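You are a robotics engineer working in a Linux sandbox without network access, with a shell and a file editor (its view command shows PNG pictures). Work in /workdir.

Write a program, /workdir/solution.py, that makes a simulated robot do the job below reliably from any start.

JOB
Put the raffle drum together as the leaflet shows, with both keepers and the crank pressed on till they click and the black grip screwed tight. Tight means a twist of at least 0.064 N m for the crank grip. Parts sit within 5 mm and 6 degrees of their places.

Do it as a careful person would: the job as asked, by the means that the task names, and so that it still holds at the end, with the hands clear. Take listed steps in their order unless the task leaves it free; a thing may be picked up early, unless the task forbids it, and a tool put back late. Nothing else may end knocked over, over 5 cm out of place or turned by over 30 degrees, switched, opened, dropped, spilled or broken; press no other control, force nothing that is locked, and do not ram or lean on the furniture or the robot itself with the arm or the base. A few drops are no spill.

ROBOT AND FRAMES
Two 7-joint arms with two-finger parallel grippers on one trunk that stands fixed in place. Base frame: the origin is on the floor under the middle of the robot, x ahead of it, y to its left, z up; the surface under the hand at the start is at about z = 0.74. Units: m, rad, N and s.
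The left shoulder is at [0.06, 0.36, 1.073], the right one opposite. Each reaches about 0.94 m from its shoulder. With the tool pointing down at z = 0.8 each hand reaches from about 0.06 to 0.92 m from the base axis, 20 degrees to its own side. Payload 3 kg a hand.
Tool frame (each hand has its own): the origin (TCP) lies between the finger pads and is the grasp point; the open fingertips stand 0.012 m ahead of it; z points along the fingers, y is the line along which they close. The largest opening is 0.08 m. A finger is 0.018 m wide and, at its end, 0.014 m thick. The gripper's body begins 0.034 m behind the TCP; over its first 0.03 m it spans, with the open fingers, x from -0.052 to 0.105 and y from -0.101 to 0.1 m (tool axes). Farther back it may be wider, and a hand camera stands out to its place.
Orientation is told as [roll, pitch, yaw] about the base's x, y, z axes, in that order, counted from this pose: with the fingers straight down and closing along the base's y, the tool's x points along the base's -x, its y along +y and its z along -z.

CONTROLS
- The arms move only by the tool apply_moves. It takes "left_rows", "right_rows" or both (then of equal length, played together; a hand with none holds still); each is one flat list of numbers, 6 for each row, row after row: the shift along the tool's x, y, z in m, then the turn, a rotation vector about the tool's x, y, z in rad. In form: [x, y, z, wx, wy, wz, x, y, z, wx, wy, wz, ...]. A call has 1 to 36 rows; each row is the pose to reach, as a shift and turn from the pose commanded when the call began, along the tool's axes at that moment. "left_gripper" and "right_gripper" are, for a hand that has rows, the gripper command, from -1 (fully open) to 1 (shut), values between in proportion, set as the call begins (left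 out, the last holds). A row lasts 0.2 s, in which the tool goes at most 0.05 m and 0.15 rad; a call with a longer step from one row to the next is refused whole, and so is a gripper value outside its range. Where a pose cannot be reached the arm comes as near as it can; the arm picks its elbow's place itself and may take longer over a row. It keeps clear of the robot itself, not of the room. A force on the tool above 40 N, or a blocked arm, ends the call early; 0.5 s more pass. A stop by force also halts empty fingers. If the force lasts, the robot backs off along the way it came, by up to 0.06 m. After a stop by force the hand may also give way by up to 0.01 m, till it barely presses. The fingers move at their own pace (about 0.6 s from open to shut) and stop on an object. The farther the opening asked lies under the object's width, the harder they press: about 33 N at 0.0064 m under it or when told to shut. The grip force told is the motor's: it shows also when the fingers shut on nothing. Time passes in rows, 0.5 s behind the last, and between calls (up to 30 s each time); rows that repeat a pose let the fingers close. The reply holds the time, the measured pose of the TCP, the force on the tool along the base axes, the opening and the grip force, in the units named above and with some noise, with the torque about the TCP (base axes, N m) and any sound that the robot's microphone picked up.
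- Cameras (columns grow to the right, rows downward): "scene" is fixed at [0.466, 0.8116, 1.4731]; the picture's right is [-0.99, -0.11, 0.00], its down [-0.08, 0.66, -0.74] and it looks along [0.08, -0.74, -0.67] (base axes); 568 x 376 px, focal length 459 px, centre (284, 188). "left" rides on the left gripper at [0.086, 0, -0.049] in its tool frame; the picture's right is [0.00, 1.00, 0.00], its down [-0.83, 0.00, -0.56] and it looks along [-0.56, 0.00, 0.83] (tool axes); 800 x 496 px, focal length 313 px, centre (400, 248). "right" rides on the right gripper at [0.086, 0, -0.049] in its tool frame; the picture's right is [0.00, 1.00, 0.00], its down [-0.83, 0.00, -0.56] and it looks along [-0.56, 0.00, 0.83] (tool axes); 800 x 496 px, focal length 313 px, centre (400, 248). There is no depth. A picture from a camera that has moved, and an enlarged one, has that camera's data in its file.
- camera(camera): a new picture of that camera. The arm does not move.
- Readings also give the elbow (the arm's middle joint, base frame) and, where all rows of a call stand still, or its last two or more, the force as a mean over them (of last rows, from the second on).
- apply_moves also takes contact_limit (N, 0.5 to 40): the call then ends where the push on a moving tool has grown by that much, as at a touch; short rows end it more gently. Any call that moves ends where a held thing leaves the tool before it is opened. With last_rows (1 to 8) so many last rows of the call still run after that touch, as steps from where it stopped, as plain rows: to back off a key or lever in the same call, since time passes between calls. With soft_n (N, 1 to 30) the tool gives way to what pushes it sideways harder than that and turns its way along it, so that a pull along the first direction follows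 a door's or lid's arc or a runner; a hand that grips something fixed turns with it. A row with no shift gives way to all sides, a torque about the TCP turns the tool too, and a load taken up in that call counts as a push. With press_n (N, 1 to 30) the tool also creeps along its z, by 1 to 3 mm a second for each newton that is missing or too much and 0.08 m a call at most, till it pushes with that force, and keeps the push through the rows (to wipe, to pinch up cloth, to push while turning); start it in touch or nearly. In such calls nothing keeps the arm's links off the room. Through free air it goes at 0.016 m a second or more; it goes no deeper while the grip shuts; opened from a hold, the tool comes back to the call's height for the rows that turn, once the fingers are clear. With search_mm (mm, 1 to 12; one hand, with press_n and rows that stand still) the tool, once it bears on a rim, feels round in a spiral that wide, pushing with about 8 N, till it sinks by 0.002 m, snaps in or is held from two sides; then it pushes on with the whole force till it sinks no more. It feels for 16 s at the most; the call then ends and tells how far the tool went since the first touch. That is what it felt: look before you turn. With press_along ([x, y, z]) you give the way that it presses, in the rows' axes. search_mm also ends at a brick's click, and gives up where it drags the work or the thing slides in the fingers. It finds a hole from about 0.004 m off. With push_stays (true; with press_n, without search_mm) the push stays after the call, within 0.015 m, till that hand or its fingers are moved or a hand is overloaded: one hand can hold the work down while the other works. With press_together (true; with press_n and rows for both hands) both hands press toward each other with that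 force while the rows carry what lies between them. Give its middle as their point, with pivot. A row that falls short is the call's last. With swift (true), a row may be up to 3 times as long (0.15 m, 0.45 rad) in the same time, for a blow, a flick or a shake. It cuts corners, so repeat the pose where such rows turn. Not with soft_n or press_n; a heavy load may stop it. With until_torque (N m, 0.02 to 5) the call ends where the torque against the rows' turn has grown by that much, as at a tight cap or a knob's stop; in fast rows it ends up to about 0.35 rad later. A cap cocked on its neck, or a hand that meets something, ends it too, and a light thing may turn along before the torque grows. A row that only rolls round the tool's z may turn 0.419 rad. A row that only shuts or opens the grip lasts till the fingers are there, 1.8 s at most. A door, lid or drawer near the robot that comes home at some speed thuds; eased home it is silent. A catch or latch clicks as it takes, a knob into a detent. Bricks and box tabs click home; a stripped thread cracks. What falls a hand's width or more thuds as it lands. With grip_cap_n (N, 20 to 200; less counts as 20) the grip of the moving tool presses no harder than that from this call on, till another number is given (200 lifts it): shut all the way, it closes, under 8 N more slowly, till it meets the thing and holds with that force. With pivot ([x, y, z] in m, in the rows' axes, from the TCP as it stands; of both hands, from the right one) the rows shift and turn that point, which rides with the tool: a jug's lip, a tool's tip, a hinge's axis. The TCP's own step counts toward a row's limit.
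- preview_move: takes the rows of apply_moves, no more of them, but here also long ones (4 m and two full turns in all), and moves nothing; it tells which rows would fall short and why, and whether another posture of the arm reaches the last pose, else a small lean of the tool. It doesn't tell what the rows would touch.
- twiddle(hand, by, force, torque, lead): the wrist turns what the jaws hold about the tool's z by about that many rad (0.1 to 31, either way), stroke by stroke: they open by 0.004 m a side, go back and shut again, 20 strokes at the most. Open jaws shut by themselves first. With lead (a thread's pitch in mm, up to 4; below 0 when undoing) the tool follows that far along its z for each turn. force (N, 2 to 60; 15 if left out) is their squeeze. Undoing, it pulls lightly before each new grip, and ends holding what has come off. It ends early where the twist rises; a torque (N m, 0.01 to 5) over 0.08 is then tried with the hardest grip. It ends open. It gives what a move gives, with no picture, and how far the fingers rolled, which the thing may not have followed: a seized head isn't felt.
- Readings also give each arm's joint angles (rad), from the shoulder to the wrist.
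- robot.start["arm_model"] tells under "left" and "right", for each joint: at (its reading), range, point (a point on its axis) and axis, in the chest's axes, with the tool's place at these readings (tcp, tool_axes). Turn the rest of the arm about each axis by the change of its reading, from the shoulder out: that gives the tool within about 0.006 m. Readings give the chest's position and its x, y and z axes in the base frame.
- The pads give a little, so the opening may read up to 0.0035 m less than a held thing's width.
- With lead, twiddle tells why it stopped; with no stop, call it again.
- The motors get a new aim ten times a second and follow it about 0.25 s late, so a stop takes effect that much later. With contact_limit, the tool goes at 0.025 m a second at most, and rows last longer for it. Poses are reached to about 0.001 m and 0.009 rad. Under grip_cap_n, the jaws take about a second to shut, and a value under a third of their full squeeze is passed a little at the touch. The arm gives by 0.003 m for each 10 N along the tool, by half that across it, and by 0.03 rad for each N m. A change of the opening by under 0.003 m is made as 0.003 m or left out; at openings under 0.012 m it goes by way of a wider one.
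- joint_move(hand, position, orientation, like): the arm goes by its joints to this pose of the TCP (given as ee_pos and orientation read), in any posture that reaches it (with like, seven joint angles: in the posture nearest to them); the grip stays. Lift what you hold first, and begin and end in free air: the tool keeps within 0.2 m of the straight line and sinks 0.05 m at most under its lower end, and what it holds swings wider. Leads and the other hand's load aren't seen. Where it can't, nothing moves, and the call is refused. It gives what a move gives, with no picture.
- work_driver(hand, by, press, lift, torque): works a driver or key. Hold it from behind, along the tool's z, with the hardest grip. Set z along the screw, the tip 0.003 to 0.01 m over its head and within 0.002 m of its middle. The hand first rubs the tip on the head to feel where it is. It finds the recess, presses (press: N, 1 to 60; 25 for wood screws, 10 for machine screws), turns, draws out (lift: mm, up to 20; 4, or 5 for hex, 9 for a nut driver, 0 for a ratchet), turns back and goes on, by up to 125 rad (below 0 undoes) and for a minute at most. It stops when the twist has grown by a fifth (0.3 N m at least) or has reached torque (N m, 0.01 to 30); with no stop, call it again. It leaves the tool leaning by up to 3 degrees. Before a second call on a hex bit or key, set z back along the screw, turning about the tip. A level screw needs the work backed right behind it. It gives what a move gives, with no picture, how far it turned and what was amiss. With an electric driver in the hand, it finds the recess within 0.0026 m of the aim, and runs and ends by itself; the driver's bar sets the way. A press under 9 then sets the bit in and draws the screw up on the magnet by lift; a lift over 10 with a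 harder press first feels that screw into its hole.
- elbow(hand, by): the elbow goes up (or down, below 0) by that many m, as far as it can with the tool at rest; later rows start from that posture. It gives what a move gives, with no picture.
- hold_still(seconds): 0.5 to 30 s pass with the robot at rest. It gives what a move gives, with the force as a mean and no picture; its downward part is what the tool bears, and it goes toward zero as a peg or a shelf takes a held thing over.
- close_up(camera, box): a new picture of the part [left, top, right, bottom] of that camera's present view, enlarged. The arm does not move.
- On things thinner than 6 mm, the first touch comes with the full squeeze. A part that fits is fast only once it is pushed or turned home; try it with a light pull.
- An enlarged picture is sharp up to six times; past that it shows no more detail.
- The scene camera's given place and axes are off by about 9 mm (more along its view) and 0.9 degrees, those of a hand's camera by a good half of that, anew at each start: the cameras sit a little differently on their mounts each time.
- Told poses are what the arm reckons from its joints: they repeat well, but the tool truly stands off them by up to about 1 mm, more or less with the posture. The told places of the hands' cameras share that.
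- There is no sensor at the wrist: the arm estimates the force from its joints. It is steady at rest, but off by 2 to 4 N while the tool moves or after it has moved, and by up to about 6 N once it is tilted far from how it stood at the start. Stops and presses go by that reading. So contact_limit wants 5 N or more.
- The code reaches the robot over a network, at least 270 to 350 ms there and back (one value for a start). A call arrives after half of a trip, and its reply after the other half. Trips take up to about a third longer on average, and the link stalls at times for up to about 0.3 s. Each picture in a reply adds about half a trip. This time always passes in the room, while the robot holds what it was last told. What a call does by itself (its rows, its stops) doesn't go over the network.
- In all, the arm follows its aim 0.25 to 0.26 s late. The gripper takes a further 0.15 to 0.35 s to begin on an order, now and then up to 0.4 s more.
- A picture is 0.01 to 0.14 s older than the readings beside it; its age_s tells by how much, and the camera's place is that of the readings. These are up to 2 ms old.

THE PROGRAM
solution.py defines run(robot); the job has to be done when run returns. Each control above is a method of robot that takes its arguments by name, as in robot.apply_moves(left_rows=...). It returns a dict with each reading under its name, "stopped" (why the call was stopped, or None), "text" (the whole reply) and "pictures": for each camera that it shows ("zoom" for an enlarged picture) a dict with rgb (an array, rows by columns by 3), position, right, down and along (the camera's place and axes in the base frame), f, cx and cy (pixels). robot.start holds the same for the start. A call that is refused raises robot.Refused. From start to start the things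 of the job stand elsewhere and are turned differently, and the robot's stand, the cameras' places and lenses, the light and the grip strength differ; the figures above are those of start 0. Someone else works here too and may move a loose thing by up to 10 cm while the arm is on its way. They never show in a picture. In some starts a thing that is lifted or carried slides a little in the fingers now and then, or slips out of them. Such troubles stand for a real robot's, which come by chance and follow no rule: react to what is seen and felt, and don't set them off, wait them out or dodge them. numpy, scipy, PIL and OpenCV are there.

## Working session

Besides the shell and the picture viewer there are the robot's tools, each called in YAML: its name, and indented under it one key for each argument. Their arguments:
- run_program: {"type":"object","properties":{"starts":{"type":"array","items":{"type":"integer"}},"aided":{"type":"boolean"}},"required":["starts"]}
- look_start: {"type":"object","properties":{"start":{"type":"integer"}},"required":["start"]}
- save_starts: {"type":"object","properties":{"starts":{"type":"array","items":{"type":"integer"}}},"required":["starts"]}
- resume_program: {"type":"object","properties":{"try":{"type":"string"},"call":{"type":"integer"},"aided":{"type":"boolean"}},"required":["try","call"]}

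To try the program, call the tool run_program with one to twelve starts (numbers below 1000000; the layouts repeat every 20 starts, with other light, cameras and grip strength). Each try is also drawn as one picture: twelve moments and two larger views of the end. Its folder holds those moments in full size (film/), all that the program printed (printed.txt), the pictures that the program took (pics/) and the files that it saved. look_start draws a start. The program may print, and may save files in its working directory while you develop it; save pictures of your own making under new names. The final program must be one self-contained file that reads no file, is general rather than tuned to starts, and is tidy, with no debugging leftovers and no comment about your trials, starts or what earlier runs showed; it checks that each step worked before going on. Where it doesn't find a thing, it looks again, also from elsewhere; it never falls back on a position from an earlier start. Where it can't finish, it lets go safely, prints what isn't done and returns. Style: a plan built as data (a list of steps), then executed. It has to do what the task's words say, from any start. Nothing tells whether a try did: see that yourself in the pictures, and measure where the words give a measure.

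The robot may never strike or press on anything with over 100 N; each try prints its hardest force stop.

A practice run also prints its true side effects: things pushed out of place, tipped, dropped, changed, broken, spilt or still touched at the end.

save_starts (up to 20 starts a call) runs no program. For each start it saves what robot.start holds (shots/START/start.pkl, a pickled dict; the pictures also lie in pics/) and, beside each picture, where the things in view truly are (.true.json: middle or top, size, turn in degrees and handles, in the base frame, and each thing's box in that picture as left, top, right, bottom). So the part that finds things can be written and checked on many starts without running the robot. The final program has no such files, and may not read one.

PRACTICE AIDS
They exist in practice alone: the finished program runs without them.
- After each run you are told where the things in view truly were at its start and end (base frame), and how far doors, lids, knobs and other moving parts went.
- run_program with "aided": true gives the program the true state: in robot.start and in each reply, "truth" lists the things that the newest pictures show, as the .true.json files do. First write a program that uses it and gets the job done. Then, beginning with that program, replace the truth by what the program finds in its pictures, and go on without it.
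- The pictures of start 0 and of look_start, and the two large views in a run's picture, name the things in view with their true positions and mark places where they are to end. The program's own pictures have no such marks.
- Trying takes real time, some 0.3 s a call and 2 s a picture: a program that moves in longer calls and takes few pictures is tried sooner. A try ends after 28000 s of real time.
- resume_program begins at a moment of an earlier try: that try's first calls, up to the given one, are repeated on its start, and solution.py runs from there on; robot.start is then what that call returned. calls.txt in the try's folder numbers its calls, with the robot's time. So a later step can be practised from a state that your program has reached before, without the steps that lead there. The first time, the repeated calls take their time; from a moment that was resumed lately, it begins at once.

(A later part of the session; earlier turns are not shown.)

```bash
cd /workdir && ls -la . dev runs
```

```text
.:
total 68
drwxr-xr-x  8 agent agent  4096 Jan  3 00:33 .
drwxr-xr-x 22 root  root   4096 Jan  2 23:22 ..
drwxr-xr-x  2 agent agent  4096 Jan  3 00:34 __pycache__
drwxr-xr-x  2 agent agent  4096 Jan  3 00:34 dev
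drwxr-xr-x  2 agent agent  4096 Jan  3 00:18 pics
drwxr-xr-x 11 agent agent  4096 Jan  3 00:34 runs
drwxr-xr-x 22 agent agent  4096 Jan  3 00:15 shots
-rw-r--r--  1 agent agent 25969 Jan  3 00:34 solution.py
drwxr-xr-x  3 agent agent  4096 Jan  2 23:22 start0
-rw-r--r--  1 agent agent   569 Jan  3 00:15 tab.py

dev:
total 96
drwxr-xr-x 2 agent agent 4096 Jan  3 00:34 .
drwxr-xr-x 8 agent agent 4096 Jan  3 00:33 ..
-rwxr-xr-x 1 agent agent  100 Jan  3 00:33 build.sh
-rw-r--r-- 1 agent agent 5422 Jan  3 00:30 cal005.pk
-rw-r--r-- 1 agent agent 1461 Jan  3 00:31 fix005.pk
-rw-r--r-- 1 agent agent 2325 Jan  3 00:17 lib0.py
-rw-r--r-- 1 agent agent 5957 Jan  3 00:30 m1_geom.py
-rw-r--r-- 1 agent agent 1803 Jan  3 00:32 m2_parts.py
-rw-r--r-- 1 agent agent 6667 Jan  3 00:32 m3_vision.py
-rw-r--r-- 1 agent agent 4199 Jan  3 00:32 m4_arm.py
-rw-r--r-- 1 agent agent  674 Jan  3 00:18 mont.py
-rw-r--r-- 1 agent agent  772 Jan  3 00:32 t1.py
-rw-r--r-- 1 agent agent  528 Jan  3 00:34 t2.py
-rw-r--r-- 1 agent agent 1620 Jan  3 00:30 t_cal.py
-rw-r--r-- 1 agent agent 3883 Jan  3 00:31 t_pad.py
-rw-r--r-- 1 agent agent  840 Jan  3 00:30 t_res.py
-rw-r--r-- 1 agent agent 1187 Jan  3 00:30 tools.py
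-rw-r--r-- 1 agent agent 2523 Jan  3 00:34 x1.py
-rw-r--r-- 1 agent agent 4820 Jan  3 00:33 x_lib.py

runs:
total 44
drwxr-xr-x 11 agent agent 4096 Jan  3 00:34 .
drwxr-xr-x  8 agent agent 4096 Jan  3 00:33 ..
drwxr-xr-x  4 agent agent 4096 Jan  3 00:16 002_start0
drwxr-xr-x  4 agent agent 4096 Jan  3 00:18 003_start0
drwxr-xr-x  4 agent agent 4096 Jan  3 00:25 004_start0
drwxr-xr-x  4 agent agent 4096 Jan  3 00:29 005_start0
drwxr-xr-x  4 agent agent 4096 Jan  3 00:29 005_start1
drwxr-xr-x  4 agent agent 4096 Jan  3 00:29 005_start2
drwxr-xr-x  4 agent agent 4096 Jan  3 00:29 005_start3
drwxr-xr-x  4 agent agent 4096 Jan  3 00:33 006_start1
drwxr-xr-x  4 agent agent 4096 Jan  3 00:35 007_start1
```

```bash
cd /workdir && cat dev/m1_geom.py dev/m2_parts.py
```

```text
import itertools
from dataclasses import dataclass, field

import cv2
import numpy as np
from scipy.spatial import ConvexHull
from scipy.spatial.transform import Rotation

MM = 0.001
DEG = np.pi / 180
X, Y, Z = np.eye(3)


# ---------------------------------------------------------------- poses and solids

def unit(v):
    v = np.asarray(v, float)
    return v / np.maximum(np.linalg.norm(v, axis=-1, keepdims=True), 1e-12)


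def wrap(angle, period=2 * np.pi):
    return (angle + period / 2) % period - period / 2


def pose(position=(0, 0, 0), turn=(0, 0, 0)):
    """A 4x4 pose from a position and a rotation vector or matrix."""
    T = np.eye(4)
    T[:3, :3] = turn if np.ndim(turn) == 2 else Rotation.from_rotvec(turn).as_matrix()
    T[:3, 3] = position
    return T


def frame(position, z, x):
    """The pose with the given z axis whose x axis is nearest to the given one."""
    z = unit(z)
    y = unit(np.cross(z, x))
    return pose(position, np.c_[np.cross(y, z), y, z])


def spin(axis, angle):
    return pose(turn=np.asarray(axis, float) * angle)


def inv(T):
    return pose(-T[:3, :3].T @ T[:3, 3], T[:3, :3].T)


def apply(T, points):
    return np.asarray(points, float) @ T[:3, :3].T + T[:3, 3]


def twist(T):
    return np.r_[T[:3, 3], Rotation.from_matrix(T[:3, :3]).as_rotvec()]


def gap(A, B):
    """Distance and angle between two poses."""
    d = twist(inv(A) @ B)
    return np.linalg.norm(d[:3]), np.linalg.norm(d[3:])


def blend(A, B, share):
    d = twist(inv(A) @ B) * share
    return A @ pose(d[:3], d[3:])


def heading(v):
    return np.arctan2(v[1], v[0])


class Convex:
    """A convex piece of one colour, given by its corners in mm."""

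    def __init__(self, corners, colour=None):
        self.colour = colour
        self.corners = np.asarray(corners, float) * MM
        hull = ConvexHull(self.corners)
        self.triangles = self.corners[hull.simplices]
        self.planes = np.unique(hull.equations.round(6) + 0.0, axis=0)
        self.edges = []
        for i, (simplex, others) in enumerate(zip(hull.simplices, hull.neighbors)):
            for k, j in enumerate(others):
                n1, n2 = hull.equations[[i, j], :3]
                if i < j and n1 @ n2 < 0.99999:
                    self.edges.append((*self.corners[np.delete(simplex, k)], n1, n2))

    def distance(self, points):
        return (points @ self.planes[:, :3].T + self.planes[:, 3]).max(-1)

    def blocks(self, eye, points, grow):
        """Which sight lines from the eye to the points pass through the piece."""
        at_eye = self.planes[:, :3] @ eye + self.planes[:, 3] - grow
        rate = (points - eye) @ self.planes[:, :3].T
        rate[np.abs(rate) < 1e-12] = 1e-12
        t = -at_eye / rate
        enter = np.where(rate < 0, t, 0).max(1).clip(min=0)
        return enter < np.where(rate > 0, t, 1).min(1).clip(max=1)


def box(xs, ys, zs, colour=None):
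    return Convex(list(itertools.product(xs, ys, zs)), colour)


def prism(outline, axis, span, colour=None):
    return Convex([np.insert(np.array(p, float), axis, s) for p in outline for s in span], colour)


def lathe(profile, axis, colour=None, centre=(0, 0), sides=32):
    """A turned piece from (place along the axis, radius) pairs."""
    angles = np.arange(sides) * 2 * np.pi / sides
    ring = np.c_[np.cos(angles), np.sin(angles)]
    return Convex(np.vstack([np.insert(ring * r + centre, axis, s, axis=1) for s, r in profile]), colour)


def opening(xs, ys, z, up=1):
    """The four rim edges of a rectangular hole in a face normal to z."""
    corners = np.array([(xs[0], ys[0], z), (xs[1], ys[0], z), (xs[1], ys[1], z), (xs[0], ys[1], z)]) * MM
    return [(a, b, Z * up, Z * up) for a, b in zip(corners, np.roll(corners, -1, 0))]


class Solid:
    """A union of convex pieces, with points along its edges for fitting it to pictures."""

    def __init__(self, pieces, rims=(), spacing=1.0):
        self.pieces = pieces
        self.corners = np.vstack([p.corners for p in pieces] + [rim[0] for rim in rims])
        self.centre = (self.corners.min(0) + self.corners.max(0)) / 2
        self.radius = np.linalg.norm(self.corners - self.centre, axis=1).max()
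        blocks = []
        for owner, edges in [(p, p.edges) for p in pieces] + [(None, rims)] * bool(rims):
            rows = []
            for a, b, n1, n2 in edges:
                count = max(1, round(np.linalg.norm(b - a) / (spacing * MM)))
                along = (np.arange(count)[:, None] + 0.5) / count
                rows.append(np.c_[a + along * (b - a), np.tile(np.r_[unit(b - a), n1, n2], (count, 1))])
            rows = np.vstack(rows)
            at, n1, n2 = rows[:, :3], rows[:, 6:9], rows[:, 9:]
            seam = np.zeros(len(rows), bool)
            cos = np.sum(n1 * n2, 1, keepdims=True)
            for other in pieces:
                if owner is not None and other is not owner:
                    for n, m in ((n1, n2), (n2, n1)):
                        seam |= other.distance(at + 0.05 * MM * (n - unit(m - cos * n))) < 0
            blocks.append(rows[~seam])
        self.at, self.along, self.n1, self.n2 = np.split(np.vstack(blocks), 4, axis=1)
        cos = np.sum(self.n1 * self.n2, 1)
        self.sharp = (cos < 0.8) | (cos > 0.999999)

    def hides(self, eye, points, grow):
        hidden = np.zeros(len(points), bool)
        for piece in self.pieces:
            hidden |= piece.blocks(eye, points, grow)
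        return hidden

    def seen_edges(self, eye):
        """Edge points in sight of the eye, their directions, and which of them are outline."""
        sight = unit(eye - self.at)
        c1, c2 = np.sum(sight * self.n1, 1), np.sum(sight * self.n2, 1)
        outline = (c1 > 0) != (c2 > 0)
        chosen = np.flatnonzero(outline | (self.sharp & (np.minimum(c1, c2) > 0.12)))
        chosen = chosen[~self.hides(eye, self.at[chosen], -0.03 * MM)]
        return self.at[chosen], self.along[chosen], outline[chosen]


# ---------------------------------------------------------------- the kit (drawn in mm)

def mirrored(outline):
    return [outline, [(-a, b) for a, b in outline]]


BASE = Solid([box((-125, 125), (-75, 75), (0, 26), "brown")],
             opening((-98.5, -85.7), (-10.4, 30.4), 26) + opening((85.7, 98.5), (-10.4, 30.4), 26)
             + opening((-60.8, 60.8), (-61.6, -54.5), 26), spacing=3)
POST = Solid([prism(outline, 0, (-6, 6), "pine") for outline in [
    [(-18.5, -19), (18.5, -19), (20, -17.5), (20, 0), (-20, 0), (-20, -17.5)],
    [(-27, 0), (27, 0), (15, 96), (-15, 96)],
    *mirrored([(4.5, 96), (15, 96), (15, 124), (6.8, 124), (4.5, 120)])]], spacing=1.5)


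def pad_outline(side):
    corners = np.array([
        (-7.62, 7.92, -7.21), (-8.41, -0.01, -6.63), (-8.23, -0.16, -0.29), (-8.23, 1.4, 1.99),
        (-8.45, -0.08, 4.41), (-8.15, -0.03, 7.99), (-5.72, -0.15, 10.24), (-2.65, 0.11, 11.21),
        (0.84, 0.75, 10.19), (2.92, -0.26, 10.57), (6.31, -0.09, 10.53), (6.85, 10.36, 10.22),
        (9.18, 9.31, 7.17), (9.28, 9.26, -7.03), (9.56, 7.9, -7.21)])
    corners = (corners + (0, 40, 0)) * (1, side, 1) * MM
    return [(a, b, X, X) for a, b in zip(corners, np.roll(corners, -1, 0))]


OPEN_PADS = Solid([], pad_outline(1) + pad_outline(-1), spacing=0.4)
FINGER = Solid([box((-9, 9), (0, 14.5), (-7, 11.5)),
                prism([(7.5, -7), (16, -7), (26.5, -23), (26.5, -35), (11, -35)], 0, (-10.5, 10.5))], spacing=9)
PALM = Solid([
    Convex([(x * sx, y * sy, z) for x, y, z in [(20, 101, -34), (32, 104, -100)]
            for sx in (-1, 1) for sy in (-1, 1)]),
    box((-53, -27), (-19, 19), (-88, -50)),
    prism([(112, -73), (96, -49), (70, -64), (87, -90)], 1, (-21, 21)),
    prism([(80, -70), (85, -85), (30, -105), (30, -90)], 1, (-8, 8))], spacing=50)
```

```bash
cd /workdir && cat dev/m3_vision.py dev/m4_arm.py
```

```text
# ---------------------------------------------------------------- fitting solids to pictures

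MOUNT = pose((0.086, 0, -0.049), np.c_[Y, unit([-0.8268, 0, -0.5625]), unit([-0.5625, 0, 0.8268])])


class View:
    """A picture and the camera that took it; `fix` corrects the camera's told place."""

    def __init__(self, picture, fix=np.eye(4), screens=()):
        self.rgb = cv2.GaussianBlur(np.asarray(picture["rgb"], np.float32), (0, 0), 0.8)
        self.f = float(picture["f"])
        self.middle = np.array([picture["cx"], picture["cy"]]) - 0.5
        self.size = np.array(self.rgb.shape[1::-1])
        self.told = frame(picture["position"], picture["along"], picture["right"])
        self.fix = fix
        self.screens = list(screens)

    @property
    def camera(self):
        return self.told @ self.fix

    @property
    def tool(self):
        return self.told @ inv(MOUNT)

    def project(self, points):
        local = apply(inv(self.camera), points)
        return self.f * local[..., :2] / np.maximum(local[..., 2:], 1e-3) + self.middle

    def inside(self, pixels, border=0):
        return np.all((pixels >= border) & (pixels <= self.size - 1 - border), axis=-1)

    def on_level(self, pixels, z):
        pixels = np.atleast_2d(pixels)
        rays = np.c_[(pixels - self.middle) / self.f, np.ones(len(pixels))] @ self.camera[:3, :3].T
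        eye = self.camera[:3, 3]
        return eye + rays * ((z - eye[2]) / np.minimum(rays[:, 2], -1e-3))[:, None]

    def sample(self, pixels):
        return cv2.remap(self.rgb, pixels.astype(np.float32), None, cv2.INTER_LINEAR,
                         borderMode=cv2.BORDER_REPLICATE)

    def hidden(self, points, grow=1 * MM):
        out = np.zeros(len(points), bool)
        for solid, T in self.screens:
            back = inv(T)
            out |= solid.hides(apply(back, self.camera[:3, 3]), apply(back, points), grow)
        return out


class Matches:
    """For the edge points of a solid in one view, the picture's edges within `reach` pixels."""

    def __init__(self, view, solid, T, reach, most=450):
        self.view = view
        at, along, outline = solid.seen_edges(apply(inv(T), view.camera[:3, 3]))
        points = apply(T, at)
        pixels = view.project(points)
        tangent = view.project(apply(T, at + 0.1 * MM * along)) - pixels
        keep = np.flatnonzero(view.inside(pixels, 4) & ~view.hidden(points))
        self.share = len(keep) / max(len(at), 1)
        keep = keep[np.unique(np.linspace(0, len(keep) - 1, min(most, len(keep))).astype(int))]
        self.at, self.outline, pixels, tangent = at[keep], outline[keep], pixels[keep], unit(tangent[keep])
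        self.normal = tangent[:, ::-1] * (1, -1)
        self.places = self.strength = np.zeros((0, 3))
        if not len(keep):
            return
        steps = np.arange(-reach - 2, reach + 3)
        grid = pixels[:, None] + steps[:, None] * self.normal[:, None]
        profile = sum(view.sample(grid + k * tangent[:, None]) for k in (-2, 0, 2)) / 3
        profile *= 10 / np.sqrt(profile.mean(1, keepdims=True) + 10)
        slope = np.linalg.norm(profile[:, 2:] - profile[:, :-2], axis=2) / 2
        left, mid, right = slope[:, :-2], slope[:, 1:-1], slope[:, 2:]
        peak = (mid >= left) & (mid > right) & (mid > np.maximum(2.0, 0.25 * mid.max(1, keepdims=True)))
        offset = steps[2:-2] + 0.5 * (left - right) / np.minimum(left - 2 * mid + right, -1e-6)
        best = np.argsort(-mid * peak, axis=1)[:, :3]
        self.strength = np.take_along_axis(mid * peak, best, 1)
        self.places = np.where(self.strength > 0, np.take_along_axis(offset, best, 1), 1e4)
        self.places += np.sum(pixels * self.normal, 1, keepdims=True)

    def misses(self, T):
        """Pixel distances to the nearest edges, their weights, and their rates by pose and camera."""
        view = self.view
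        to_camera = inv(view.camera) @ T
        p = apply(to_camera, self.at)
        flat = p[:, :2] / p[:, 2:]
        all_misses = np.sum((view.f * flat + view.middle) * self.normal, 1, keepdims=True) - self.places
        nearest = np.abs(all_misses).argmin(1)[:, None]
        miss = np.take_along_axis(all_misses, nearest, 1)[:, 0]
        strength = np.take_along_axis(self.strength, nearest, 1)[:, 0]
        rate = np.c_[self.normal, -np.sum(self.normal * flat, 1)] * view.f / p[:, 2:]
        own = rate @ to_camera[:3, :3]
        weight = np.minimum(strength / 10, 1) * np.where(self.outline, 1, 0.6)
        return miss, weight, np.c_[own, np.cross(self.at, own)], -np.c_[rate, np.cross(p, rate)]


def trust(miss, width):
    return (1 - np.minimum((miss / width) ** 2, 1)) ** 2


@dataclass
class Fit:
    T: np.ndarray
    score: float
    share: float


def fit(solid, guess, views, slack, reach=4 * MM, fine=0.4 * MM):
    """Moves a solid till its edges lie on the pictures' edges.

    `slack` is how far (m, rad; the solid's own axes) the guess may be off. The score is the share
    of the edge points that found an edge."""
    T = guess
    stiffness = np.diag(1 / np.square(slack))
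    scales = [v.f / max(np.linalg.norm(apply(T, solid.centre) - v.camera[:3, 3]), 0.03) for v in views]
    rounds = max(2, int(np.ceil(np.log(reach / fine) / np.log(1.7))) + 1)
    for width in [*np.geomspace(reach, fine, rounds), fine]:
        widths = [max(width * s, 2.0) for s in scales]
        matches = [Matches(v, solid, T, int(w + 2)) for v, w in zip(views, widths)]
        for _ in range(3):
            H, g = stiffness.copy(), stiffness @ twist(inv(guess) @ T)
            for m, w in zip(matches, widths):
                miss, weight, J, _ = m.misses(T)
                weight = weight * trust(miss, w * 1.2) / (2 + 0.3 * w) ** 2
                H += J.T @ (J * weight[:, None])
                g += J.T @ (miss * weight)
            step = -np.linalg.solve(H, g)
            T = T @ pose(step[:3], step[3:])
    hits = np.concatenate([np.abs(m.misses(T)[0]) < 0.75 * w for m, w in zip(matches, widths)])
    return Fit(T, float(hits.mean()) if len(hits) > 15 else 0.0, max(m.share for m in matches))


def locate_camera(pictures, fix, reach):
    """Corrects a hand camera's place on its mount from the outlines of the open pads."""
    views = [View(p, fix) for p in pictures]
    for view in views:
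        view.told = MOUNT
    shifts = itertools.product((-1, 0, 1), repeat=3) if reach > 3 * MM else [(0, 0, 0)]
    best = max((fit(OPEN_PADS, pose(MOUNT[:3, :3] @ (np.array(s) * (1, 1, 2) * reach)), views,
                    [0.01] * 6, reach, 0.2 * MM) for s in shifts), key=lambda f: f.score)
    return inv(MOUNT) @ inv(best.T) @ MOUNT @ fix, best.score


# ---------------------------------------------------------------- the arms

def turns(axis, angles):
    """Rotation matrices about the y (1) or z (2) axis."""
    c, s = np.cos(angles), np.sin(angles)
    R = np.zeros(np.shape(angles) + (3, 3))
    i, j = (axis + 1) % 3, (axis + 2) % 3
    R[..., axis, axis] = 1
    R[..., i, i] = R[..., j, j] = c
    R[..., i, j], R[..., j, i] = -s, s
    return R


class Kinematics:
    """An arm whose joints turn about z, y, z, y, z, y, z when it stands straight up."""

    AXES = (2, 1, 2, 1, 2, 1, 2)

    def __init__(self, model, chest):
        points, axes = np.array(model["point"] + [model["tcp"]]), unit(model["axis"])
        for i, angle in enumerate(model["at"]):
            R = Rotation.from_rotvec(-angle * axes[i]).as_matrix()
            points[i + 1:] = (points[i + 1:] - points[i]) @ R.T + points[i]
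            axes[i + 1:] = axes[i + 1:] @ R.T
        self.signs = np.sign(axes[range(7), self.AXES])
        self.shoulder = points[0] + chest
        self.upper, self.fore, self.hand = (np.diff(points[[0, 3, 5, 7]], axis=0)) * (1, 0, 1)
        self.low, self.high = np.array(model["range"]).T

    def links(self, q):
        """The poses of upper arm, forearm, wrist and tool."""
        R = list(itertools.accumulate([turns(a, v) for a, v in zip(self.AXES, q * self.signs)], np.matmul))
        elbow = self.shoulder + R[2] @ self.upper
        wrist = elbow + R[3] @ self.fore
        return pose(elbow, R[3]), pose(wrist, R[4]), pose(wrist + R[5] @ self.hand, R[6])

    def tool(self, q):
        return self.links(q)[2]

    def balls(self, q):
        """Centres and radii of balls that enclose the arm behind the gripper."""
        elbow, wrist, tool = self.links(q)
        balls = [(elbow, (0, 0.035, 0), 0.075), (elbow, (0, -0.035, 0), 0.075)]
        balls += [(wrist, (0, 0, z), 0.062) for z in (-0.3, -0.22, 0)]
        balls += [(wrist, (0, side * y, z), r) for side in (-1, 1)
                  for y, z, r in ((0.075, 0, 0.055), (0.08, -0.07, 0.04), (0.06, -0.14, 0.04))]
        balls += [(tool, (0, 0, z), 0.052) for z in (-0.13, -0.17, -0.21, -0.24)]
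        balls += [(tool, (0.045, side * 0.045, -0.125), 0.03) for side in (-1, 1)]
        return np.array([apply(T, c) for T, c, _ in balls]), np.array([r for _, _, r in balls])

    def leeway(self, q):
        """How far (rad) postures are from the joints' ends and from the stretched arm."""
        return np.minimum(np.minimum(q - self.low, self.high - q).min(-1), (q[..., 3] - 0.55) * 0.7)

    def postures(self, T, leeway=0.05):
        """Joint angles that put the tool at T, sampled over the last joint's range."""
        q7 = np.tile(np.arange(self.low[6], self.high[6], 0.02) * self.signs[6], 2)
        branch = np.repeat([1, -1], len(q7) // 2)
        R6 = T[:3, :3] @ turns(2, -q7)
        reach = T[:3, 3] - R6 @ self.hand - self.shoulder
        l1, l2 = np.linalg.norm(self.upper), np.linalg.norm(self.fore)
        with np.errstate(invalid="ignore"):
            bend = np.arccos((np.sum(reach ** 2, 1) - l1 ** 2 - l2 ** 2) / (2 * l1 * l2))
            q4 = bend + np.arctan2(*self.upper[::2]) - np.arctan2(*self.fore[::2])
            a = turns(1, -q4) @ self.upper + self.fore
            b = np.einsum("nji,nj->ni", R6, reach)
            q6 = branch * np.arccos(a[:, 2] / np.hypot(b[:, 0], b[:, 2])) - np.arctan2(b[:, 0], b[:, 2])
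        c = np.einsum("nij,nj->ni", turns(1, q6), b)
        q5 = np.arctan2(a[:, 1], a[:, 0]) - np.arctan2(c[:, 1], c[:, 0])
        R3 = R6 @ turns(1, -q6) @ turns(2, -q5) @ turns(1, -q4)
        q = np.vstack([np.c_[np.arctan2(s * R3[:, 1, 2], s * R3[:, 0, 2]), s * np.arccos(R3[:, 2, 2].clip(-1, 1)),
                             np.arctan2(s * R3[:, 2, 1], -s * R3[:, 2, 0]), q4, q5, q6, q7] for s in (1, -1)])
        q = q[~np.isnan(q).any(1)] * self.signs
        middle = (self.low + self.high) / 2
        q = wrap(q - middle) + middle
        return q[self.leeway(q) > leeway]

    def strain(self, q):
        """A cost that favours postures with the elbow up and the joints far from their ends."""
        return 0.25 / (self.leeway(q) + 0.05) + 0.6 * q[..., 2] ** 2 + 0.3 * q[..., 0] ** 2
```

```bash
cd /workdir && cat dev/x_lib.py dev/x1.py dev/tools.py dev/build.sh dev/mont.py
```

```text
import pickle
np.set_printoptions(precision=2,suppress=True,linewidth=170)
def log(*a):
    with open('log.txt','a') as f: print(*a,file=f)
DOWN=pose(turn=np.diag([-1.,1,-1]))
class XH:
    def __init__(s,rig,name):
        s.rig=rig; s.r=rig.r; s.n=name; s.k=Kinematics(s.r.start.get('arm_model',ARM)[name],s.r.start['chest position']); s.fix=np.eye(4)
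    def get(s,k): return s.rig.last[s.n+'_'+k]
    @property
    def T(s): return pose(s.get('ee_pos'),Rotation.from_euler('xyz',s.get('orientation')).as_matrix())@DOWN
    @property
    def q(s): return np.array(s.get('joint angles'))
    def note(s,tag,r,T=None):
        s.rig.last=r
        extra=[l for l in r['text'].split('\n') if not l.startswith(('left_','right_','chest','clock')) and 'joints allow' not in l]
        log(r['clock'],s.n,tag,'' if T is None else twist(inv(T)@s.T)*1000,'F',s.get('ft_force'),'w',s.get('width'),r['stopped'] or '',extra or '')
        return r
    def line(s,T,step=0.04,hold=0,**kw):
        d=twist(inv(s.T)@T); n=int(max(1,np.ceil(np.linalg.norm(d[:3])/step),np.ceil(np.linalg.norm(d[3:])/0.14)))
        rows=np.concatenate([d*min(i+1,n)/n for i in range(n+hold)]).tolist()
        return s.note('line',s.r.apply_moves(**{s.n+'_rows':rows},**kw),T)
    def still(s,n=1,**kw):
        T=s.T
        return s.note('still '+str(kw),s.r.apply_moves(**{s.n+'_rows':[0.]*6*n},**kw),T)
    def jaws(s,w,**kw):
        return s.still(1,**{s.n+'_gripper':1-w/0.04},**kw)
    def go(s,T):
        Q=s.k.postures(T); q=Q[np.argmin(s.k.strain(Q)+0.1*np.abs(Q-s.q).sum(1))]
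        r=s.r.joint_move(hand=s.n,position=T[:3,3].tolist(),orientation=Rotation.from_matrix((T@DOWN)[:3,:3]).as_euler('xyz').tolist(),like=q.tolist())
        s.note('go',r,T)
        if np.abs(s.q-q).max()>0.05: log('   posture',q,s.q)
    def pic(s,target=None,zoom=1):
        if zoom==1: return s.r.camera(camera=s.n)['pictures'][s.n]
        q=apply(inv(s.T@MOUNT@s.fix),target); w,h=400/zoom,248/zoom
        u=np.clip(400+313.4*q[0]/q[2],w,800-w); v=np.clip(248+313.4*q[1]/q[2],h,496-h)
        return s.r.close_up(camera=s.n,box=[float(x) for x in (u-w,v-h,u+w,v+h)])['pictures']['zoom']
    def view(s,name=None,target=None,zoom=1):
        p=dict(s.pic(target,zoom)); p['fix']=s.fix; p['width']=s.get('width')
        if name: pickle.dump(p,open(name+'.pkl','wb')); cv2.imwrite(name+'.png',p['rgb'][...,::-1])
        v=View(p,s.fix); w=s.get('width')/2
        v.screens=[(FINGER,v.tool@spin(Z,a)@pose((0,w,0))) for a in (0,np.pi)]
        return v
    def cal(s):
        s.fix,a=locate_camera([s.pic()],np.eye(4),4*MM)
        s.fix,b=locate_camera([s.pic(apply(s.T,(0,y,0.002)),5) for y in (-0.045,0.045)],s.fix,1*MM)
        log('cal',s.n,a,b,repr(twist(s.fix).round(5).tolist()))
class XR:
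    def __init__(s,r):
        s.r=r; s.last=r.start; s.L=XH(s,'left'); s.R=XH(s,'right')
    def truth(s,n,k=None):
        t=[t for t in s.last['truth'] if t['name']==n]
        return t if k is None else t[k]
    def tlog(s,n): log('  truth',[(t['centre'],t['yaw'],t['tilt'],t['foot_top_z']) for t in s.truth(n)])
    def flat(s,n,k=0):
        t=s.truth(n,k); return pose([*t['centre'][:2],t['foot_top_z'][0]],Z*t['yaw']*DEG)
def up(T,d): return pose((0,0,d))@T
ARM=None
ARM= {'left': {'at': [0.02129, -0.50807, -0.02496, 2.59426, -0.01396, 1.05488, 0.00611], 'range': [[-2.86234, 2.86234], [-1.72788, 1.72788], [-2.86234, 2.86234], [0.10472, 3.03687], [-2.86234, 2.86234], [-0.57596, 3.12414], [-3.64774, 2.07694]], 'point': [[0.06, 0.36, 0.0], [0.06, 0.36, 0.0], [-0.0937, 0.3633, 0.2761], [-0.0216, 0.3638, 0.3162], [0.3532, 0.3626, 0.1986], [0.3532, 0.3626, 0.1986], [0.4412, 0.362, 0.0917]], 'axis': [[0.0, 0.0, -1.0], [0.0214, 0.9998, 0.0], [0.4863, -0.0104, -0.8737], [-0.0005, 0.9999, -0.0122], [-0.87, 0.0056, 0.4931], [0.0064, 1.0, -0.0001], [-0.0003, 0.0001, 1.0]], 'slides': [False, False, False, False, False, False, False], 'tcp': [0.4412, 0.362, -0.0083], 'tool_axes': [[-1.0, 0.0002, -0.0003], [0.0002, 1.0, -0.0001], [0.0003, -0.0001, -1.0]]}, 'right': {'at': [0.35936, 0.0651, 0.08709, 2.18131, -0.00733, 0.89448, 0.45152], 'range': [[-2.86234, 2.86234], [-1.72788, 1.72788], [-2.86234, 2.86234], [0.10472, 3.03687], [-2.86234, 2.86234], [-0.57596, 3.12414], [-3.64774, 2.07694]], 'point': [[0.06, -0.36, 0.0], [0.06, -0.36, 0.0], [0.0792, -0.3528, 0.3153], [0.1535, -0.3172, 0.31], [0.4699, -0.1647, 0.1343], [0.4699, -0.1647, 0.1343], [0.5492, -0.1264, 0.0274]], 'axis': [[0.0, 0.0, 1.0], [-0.3516, 0.9361, 0.0], [0.0609, 0.0229, 0.9979], [-0.4315, 0.9021, 0.0057], [0.7025, 0.34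, -0.6252], [-0.4357, 0.9001, -0.0001], [0.0008, 0.0003, -1.0]], 'slides': [False, False, False, False, False, False, False], 'tcp': [0.5493, -0.1263, -0.0726], 'tool_axes': [[-1.0, 0.0008, -0.0008], [0.0008, 1.0, 0.0003], [0.0008, 0.0003, -1.0]]}}
def run(robot):
    g=XR(robot); L,R=g.L,g.R; L.cal(); R.cal()
    B=g.flat('raffle base'); posts=g.truth('forked post')
    L.go(pose((0.4,0.3,1.05))@DOWN)
    for k,t in enumerate(posts):
        u=np.array([np.cos(t['yaw']*DEG),np.sin(t['yaw']*DEG),0])
        while True:
            c=np.array(g.truth('forked post',k)['centre'])
            P=frame(c-u*0.0525,u,Z)
            G=frame((0.0075,0,0.035),-X,-Z)
            R.go(up(P@G,0.12))
            f=fit(POST,P,[R.view(f'p{k}a',apply(P,POST.centre),1.5)],[.001,.01,.01,.1,.01,.01]); log('post',twist(inv(P)@f.T)*1000,f.score); P=f.T
            R.jaws(0.062)
            for h in (0.09,0.06,0.03,0): R.line(up(P@G,h)); g.tlog('forked post')
            if np.linalg.norm(c-g.truth('forked post',k)['centre'])<0.003: break
            R.line(up(P@G,0.12))
        R.jaws(0); R.line(up(P@G,0.15))
        f=fit(POST,R.T@inv(G),[R.view(f'p{k}b')],[.003,.0005,.003,.01,.05,.01]); log('inhand',twist(G@inv(R.T)@f.T)*1000,f.score); G=inv(f.T)@R.T
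        H=frame((0.48,0.0,0.94),Z,-Y)
        R.go(H@G); g.tlog('forked post')
        G2=frame((0,0,0.114),-Z,-X)
        L.go(up(H@G2,0.06)); L.jaws(0.05)
        f=fit(POST,H,[L.view(f'p{k}c')],[.003,.003,.003,.03,.03,.03]); log('seen by L',twist(inv(H)@f.T)*1000,f.score); H=f.T
        L.line(H@G2); L.jaws(0); R.jaws(0.07); R.line(R.T@pose((0,0,-0.08)))
        R.go(pose((0.45,-0.3,1.0))@DOWN)
        S=B@pose((-0.092+0.184*k,0.010,0.026))
        L.go(up(S@G2,0.04))
        v=L.view(f'p{k}d'); f=fit(POST,v.tool@inv(G2),[v],[.003,.0005,.003,.01,.05,.01]); log('inhand L',twist(G2@inv(v.tool)@f.T)*1000,f.score); G2=inv(f.T)@v.tool
        v.screens.append((POST,f.T)); f=fit(BASE,B,[v],[.003,.003,.001,.003,.003,.03]); log('base',twist(inv(B)@f.T)*1000,f.score); B=f.T
        S=L.T@inv(v.tool)@B@pose((-0.092+0.184*k,0.010,0.026))
        off=pose((0.0015*k,0,0))
        L.line(up(S@off@G2,0.021)); L.view(f'p{k}e',S[:3,3],4)
        if k==0:
            L.line(up(S@G2,-0.002),step=0.002,contact_limit=6)
        else:
            L.still(5,press_n=12,search_mm=3)
        log('depth',twist(inv(S@G2)@L.T)*1000)
        L.still(10,press_n=20); log('depth',twist(inv(S@G2)@L.T)*1000)
        L.view(f'p{k}f',S[:3,3],4); g.tlog('forked post'); g.tlog('raffle base')
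        if k==1:
            L.line(up(L.T,0.006),step=0.001,hold=3); g.tlog('forked post'); g.tlog('raffle base'); L.still(10,press_n=20)
        L.jaws(0.05); L.line(up(L.T,0.06)); g.tlog('forked post')
        L.go(pose((0.4,0.3,1.05))@DOWN)
import pickle,glob,sys,os
for _m in sorted(glob.glob('/workdir/dev/m[0-9]*_*.py')): exec(compile(open(_m).read(),_m,'exec'))
np.set_printoptions(precision=3,suppress=True,linewidth=170)
def load(f): return pickle.load(open(f,'rb'))
def draw(view,items,scale=1,rot=True):
    im=np.ascontiguousarray(view.rgb.clip(0,255).astype(np.uint8)[...,::-1])
    im=cv2.resize(im,None,fx=scale,fy=scale,interpolation=cv2.INTER_CUBIC)
    for solid,T in items:
        m=Matches(view,solid,T,4,most=500)
        if not len(m.at): continue
        miss=m.misses(T)[0]
        for p,e in zip(view.project(apply(T,m.at)),miss):
            c=((p+0.5)*scale-0.5)
            cv2.circle(im,tuple((c*16).round().astype(int)),14,(0,255,0) if abs(e)<1.5 else (255,0,255),-1,cv2.LINE_AA,4)
    return im[::-1,::-1] if rot else im
def sheet(ims,out,cols=2,scale=1):
    h=max(i.shape[0] for i in ims); w=max(i.shape[1] for i in ims)
    S=np.zeros((h*((len(ims)+cols-1)//cols),w*cols,3),np.uint8)
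    for k,i in enumerate(ims): S[(k//cols)*h:(k//cols)*h+i.shape[0],(k%cols)*w:(k%cols)*w+i.shape[1]]=i
    if scale!=1: S=cv2.resize(S,None,fx=scale,fy=scale,interpolation=cv2.INTER_AREA)
    cv2.imwrite(out,S)
#!/bin/bash
cd /workdir; cat dev/m[0-9]*_*.py "$@" > solution.py; python3 -m py_compile solution.py
import sys
from PIL import Image, ImageDraw
# usage: mont.py out cols scale rot files...
out,cols,scale,rot=sys.argv[1],int(sys.argv[2]),float(sys.argv[3]),int(sys.argv[4]); fs=sys.argv[5:]
ims=[Image.open(f).convert('RGB').rotate(rot) for f in fs]
w=int(max(i.width for i in ims)*scale); h=int(max(i.height for i in ims)*scale)
im=Image.new('RGB',(w*cols,h*((len(fs)+cols-1)//cols)))
d=ImageDraw.Draw(im)
for k,(i,f) in enumerate(zip(ims,fs)):
    im.paste(i.resize((int(i.width*scale),int(i.height*scale)),Image.LANCZOS),((k%cols)*w,(k//cols)*h))
    d.text(((k%cols)*w+3,(k//cols)*h+3),'/'.join(f.split('/')[-3:]).replace('runs/','')[-48:],fill=(0,255,255))
im.save(out)
```

```bash
cd /workdir && ls runs/003_start0 runs/004_start0 runs/002_start0 pics | head -150; cat runs/007_start1/log.txt; cat runs/007_start1/calls.txt | tail -5; cat runs/007_start1/printed.txt | tail
```

```text
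pics:
a.png
b.png
c.png
leaf.png
sc0.png
sc1.png

runs/002_start0:
calls.txt
film
film.png
pics
printed.txt
solution.py

runs/003_start0:
base_top.pkl
base_top.png
calls.txt
crank_side.pkl
crank_side.png
crank_top.pkl
crank_top.png
drum_front.pkl
drum_front.png
drum_front_z.pkl
drum_front_z.png
drum_top.pkl
drum_top.png
drum_top0.pkl
drum_top0.png
drum_top_far.pkl
drum_top_far.png
film
film.png
grip_side.pkl
grip_side.png
grip_top.pkl
grip_top.png
keeper_side.pkl
keeper_side.png
keeper_top.pkl
keeper_top.png
leaf.pkl
leaf.png
leaf00.pkl
leaf00.png
leaf01.pkl
leaf01.png
leaf02.pkl
leaf02.png
leaf10.pkl
leaf10.png
leaf11.pkl
leaf11.png
leaf12.pkl
leaf12.png
leaf20.pkl
leaf20.png
leaf21.pkl
leaf21.png
leaf22.pkl
leaf22.png
pics
post_side.pkl
post_side.png
post_top.pkl
post_top.png
printed.txt
sign_side.pkl
sign_side.png
sign_top.pkl
sign_top.png
solution.py

runs/004_start0:
calls.txt
film
film.png
g0.pkl
g0.png
g1.pkl
g1.png
g2.pkl
g2.png
g3.pkl
g3.png
hand_front.pkl
hand_front.png
hand_front_z.pkl
hand_front_z.png
hand_side.pkl
hand_side.png
hand_side_z.pkl
hand_side_z.png
pics
printed.txt
solution.py
cal left 0.988479262672811 0.9792626728110599 [0.00269, 0.00041, 0.00234, 0.00568, -0.00697, -0.00413]
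cal right 0.9930875576036866 0.9907834101382489 [-0.00131, 0.00273, -0.00432, -0.00015, -0.00101, -0.00469]
6.2 left go [ 0.   0.1 -0.5 -2.   1.   3. ] F [-1.0, -0.7, -0.1] w 0.0799  
8.3 right go [-0.02  0.81 -0.    4.   -2.    0.91] F [-0.1, -3.0, 1.3] w 0.0799  
post [-0.46 -0.34  1.48  2.62 -8.29 -0.47] 0.8448275862068966
10.4 right still {'right_gripper': -0.55} [-0.29 -0.31  0.3  -4.    6.    0.99] F [0.3, -2.6, 1.6] w 0.0619  
11.4 right line [-0.13 -0.78 -0.96 -0.44 -6.29 -4.47] F [0.7, -1.0, 2.0] w 0.0619  
  truth [([0.576, -0.153, 0.746], 2.0, 90, [0.74, 0.752]), ([0.675, -0.262, 0.746], 6.0, 90, [0.74, 0.752])]
12.6 right line [1.02 0.27 0.45 4.5  0.72 4.53] F [1.6, -0.6, 2.4] w 0.0619  
  truth [([0.576, -0.153, 0.746], 2.0, 90, [0.74, 0.752]), ([0.675, -0.262, 0.746], 6.0, 90, [0.74, 0.752])]
13.6 right line [-1.09  0.69  0.24 -2.41  5.71 -4.47] F [-0.1, -1.3, 0.7] w 0.0619  
  truth [([0.576, -0.153, 0.746], 2.0, 90, [0.74, 0.752]), ([0.675, -0.262, 0.746], 6.0, 90, [0.74, 0.752])]
14.7 right line [ 0.07 -0.67 -0.85 -2.48 -8.29  4.52] F [0.1, -0.7, 1.4] w 0.0619  
  truth [([0.576, -0.153, 0.746], 2.0, 90, [0.74, 0.752]), ([0.675, -0.262, 0.746], 6.0, 90, [0.74, 0.752])]
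16.7 right still {'right_gripper': 1.0} [ 0.5  -0.08  0.4  -0.    2.    0.  ] F [0.2, -0.7, 1.2] w 0.0461  
18.4 right line [-0.78  0.4   0.24  1.57 -1.3  -4.47] F [0.1, -0.3, -0.3] w 0.0461  
inhand [ 0.81  0.34 -2.51  6.33  4.97 -1.04] 0.9383561643835616
13 13.6 s apply_moves
14 14.7 s apply_moves
15 16.7 s apply_moves
16 18.4 s apply_moves
17 18.7 s camera
    R.go(H@G); g.tlog('forked post')
    ~~~~^^^^^
  File "solution.py", line 454, in go
    r=s.r.joint_move(hand=s.n,position=T[:3,3].tolist(),orientation=Rotation.from_matrix((T@DOWN)[:3,:3]).as_euler('xyz').tolist(),like=q.tolist())
           ~~~~~~~~~~~~^^
Refused: it found no way there; nothing moved
```

View /workdir/start0/pics/000_scene.png

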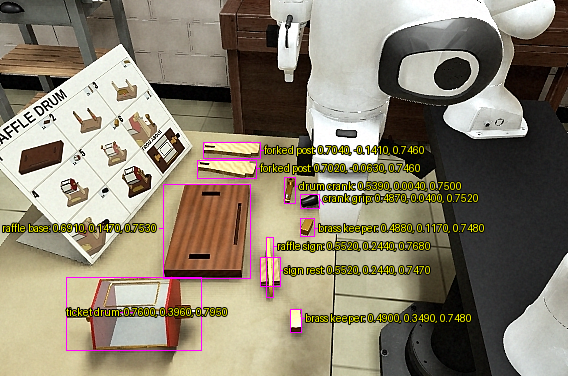

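```bash
cd /workdir && python3 dev/mont.py pics/a.png 3 0.62 180 runs/003_start0/leaf22.png runs/003_start0/leaf21.png runs/003_start0/leaf20.png runs/003_start0/leaf12.png runs/003_start0/leaf11.png runs/003_start0/leaf10.png runs/003_start0/leaf02.png runs/003_start0/leaf01.png runs/003_start0/leaf00.png; python3 dev/mont.py pics/b.png 3 0.62 180 runs/003_start0/{crank_top,crank_side,grip_top,grip_side,sign_side,sign_top,drum_front,drum_top,drum_top_far}.png
```

```text
(no output)
```

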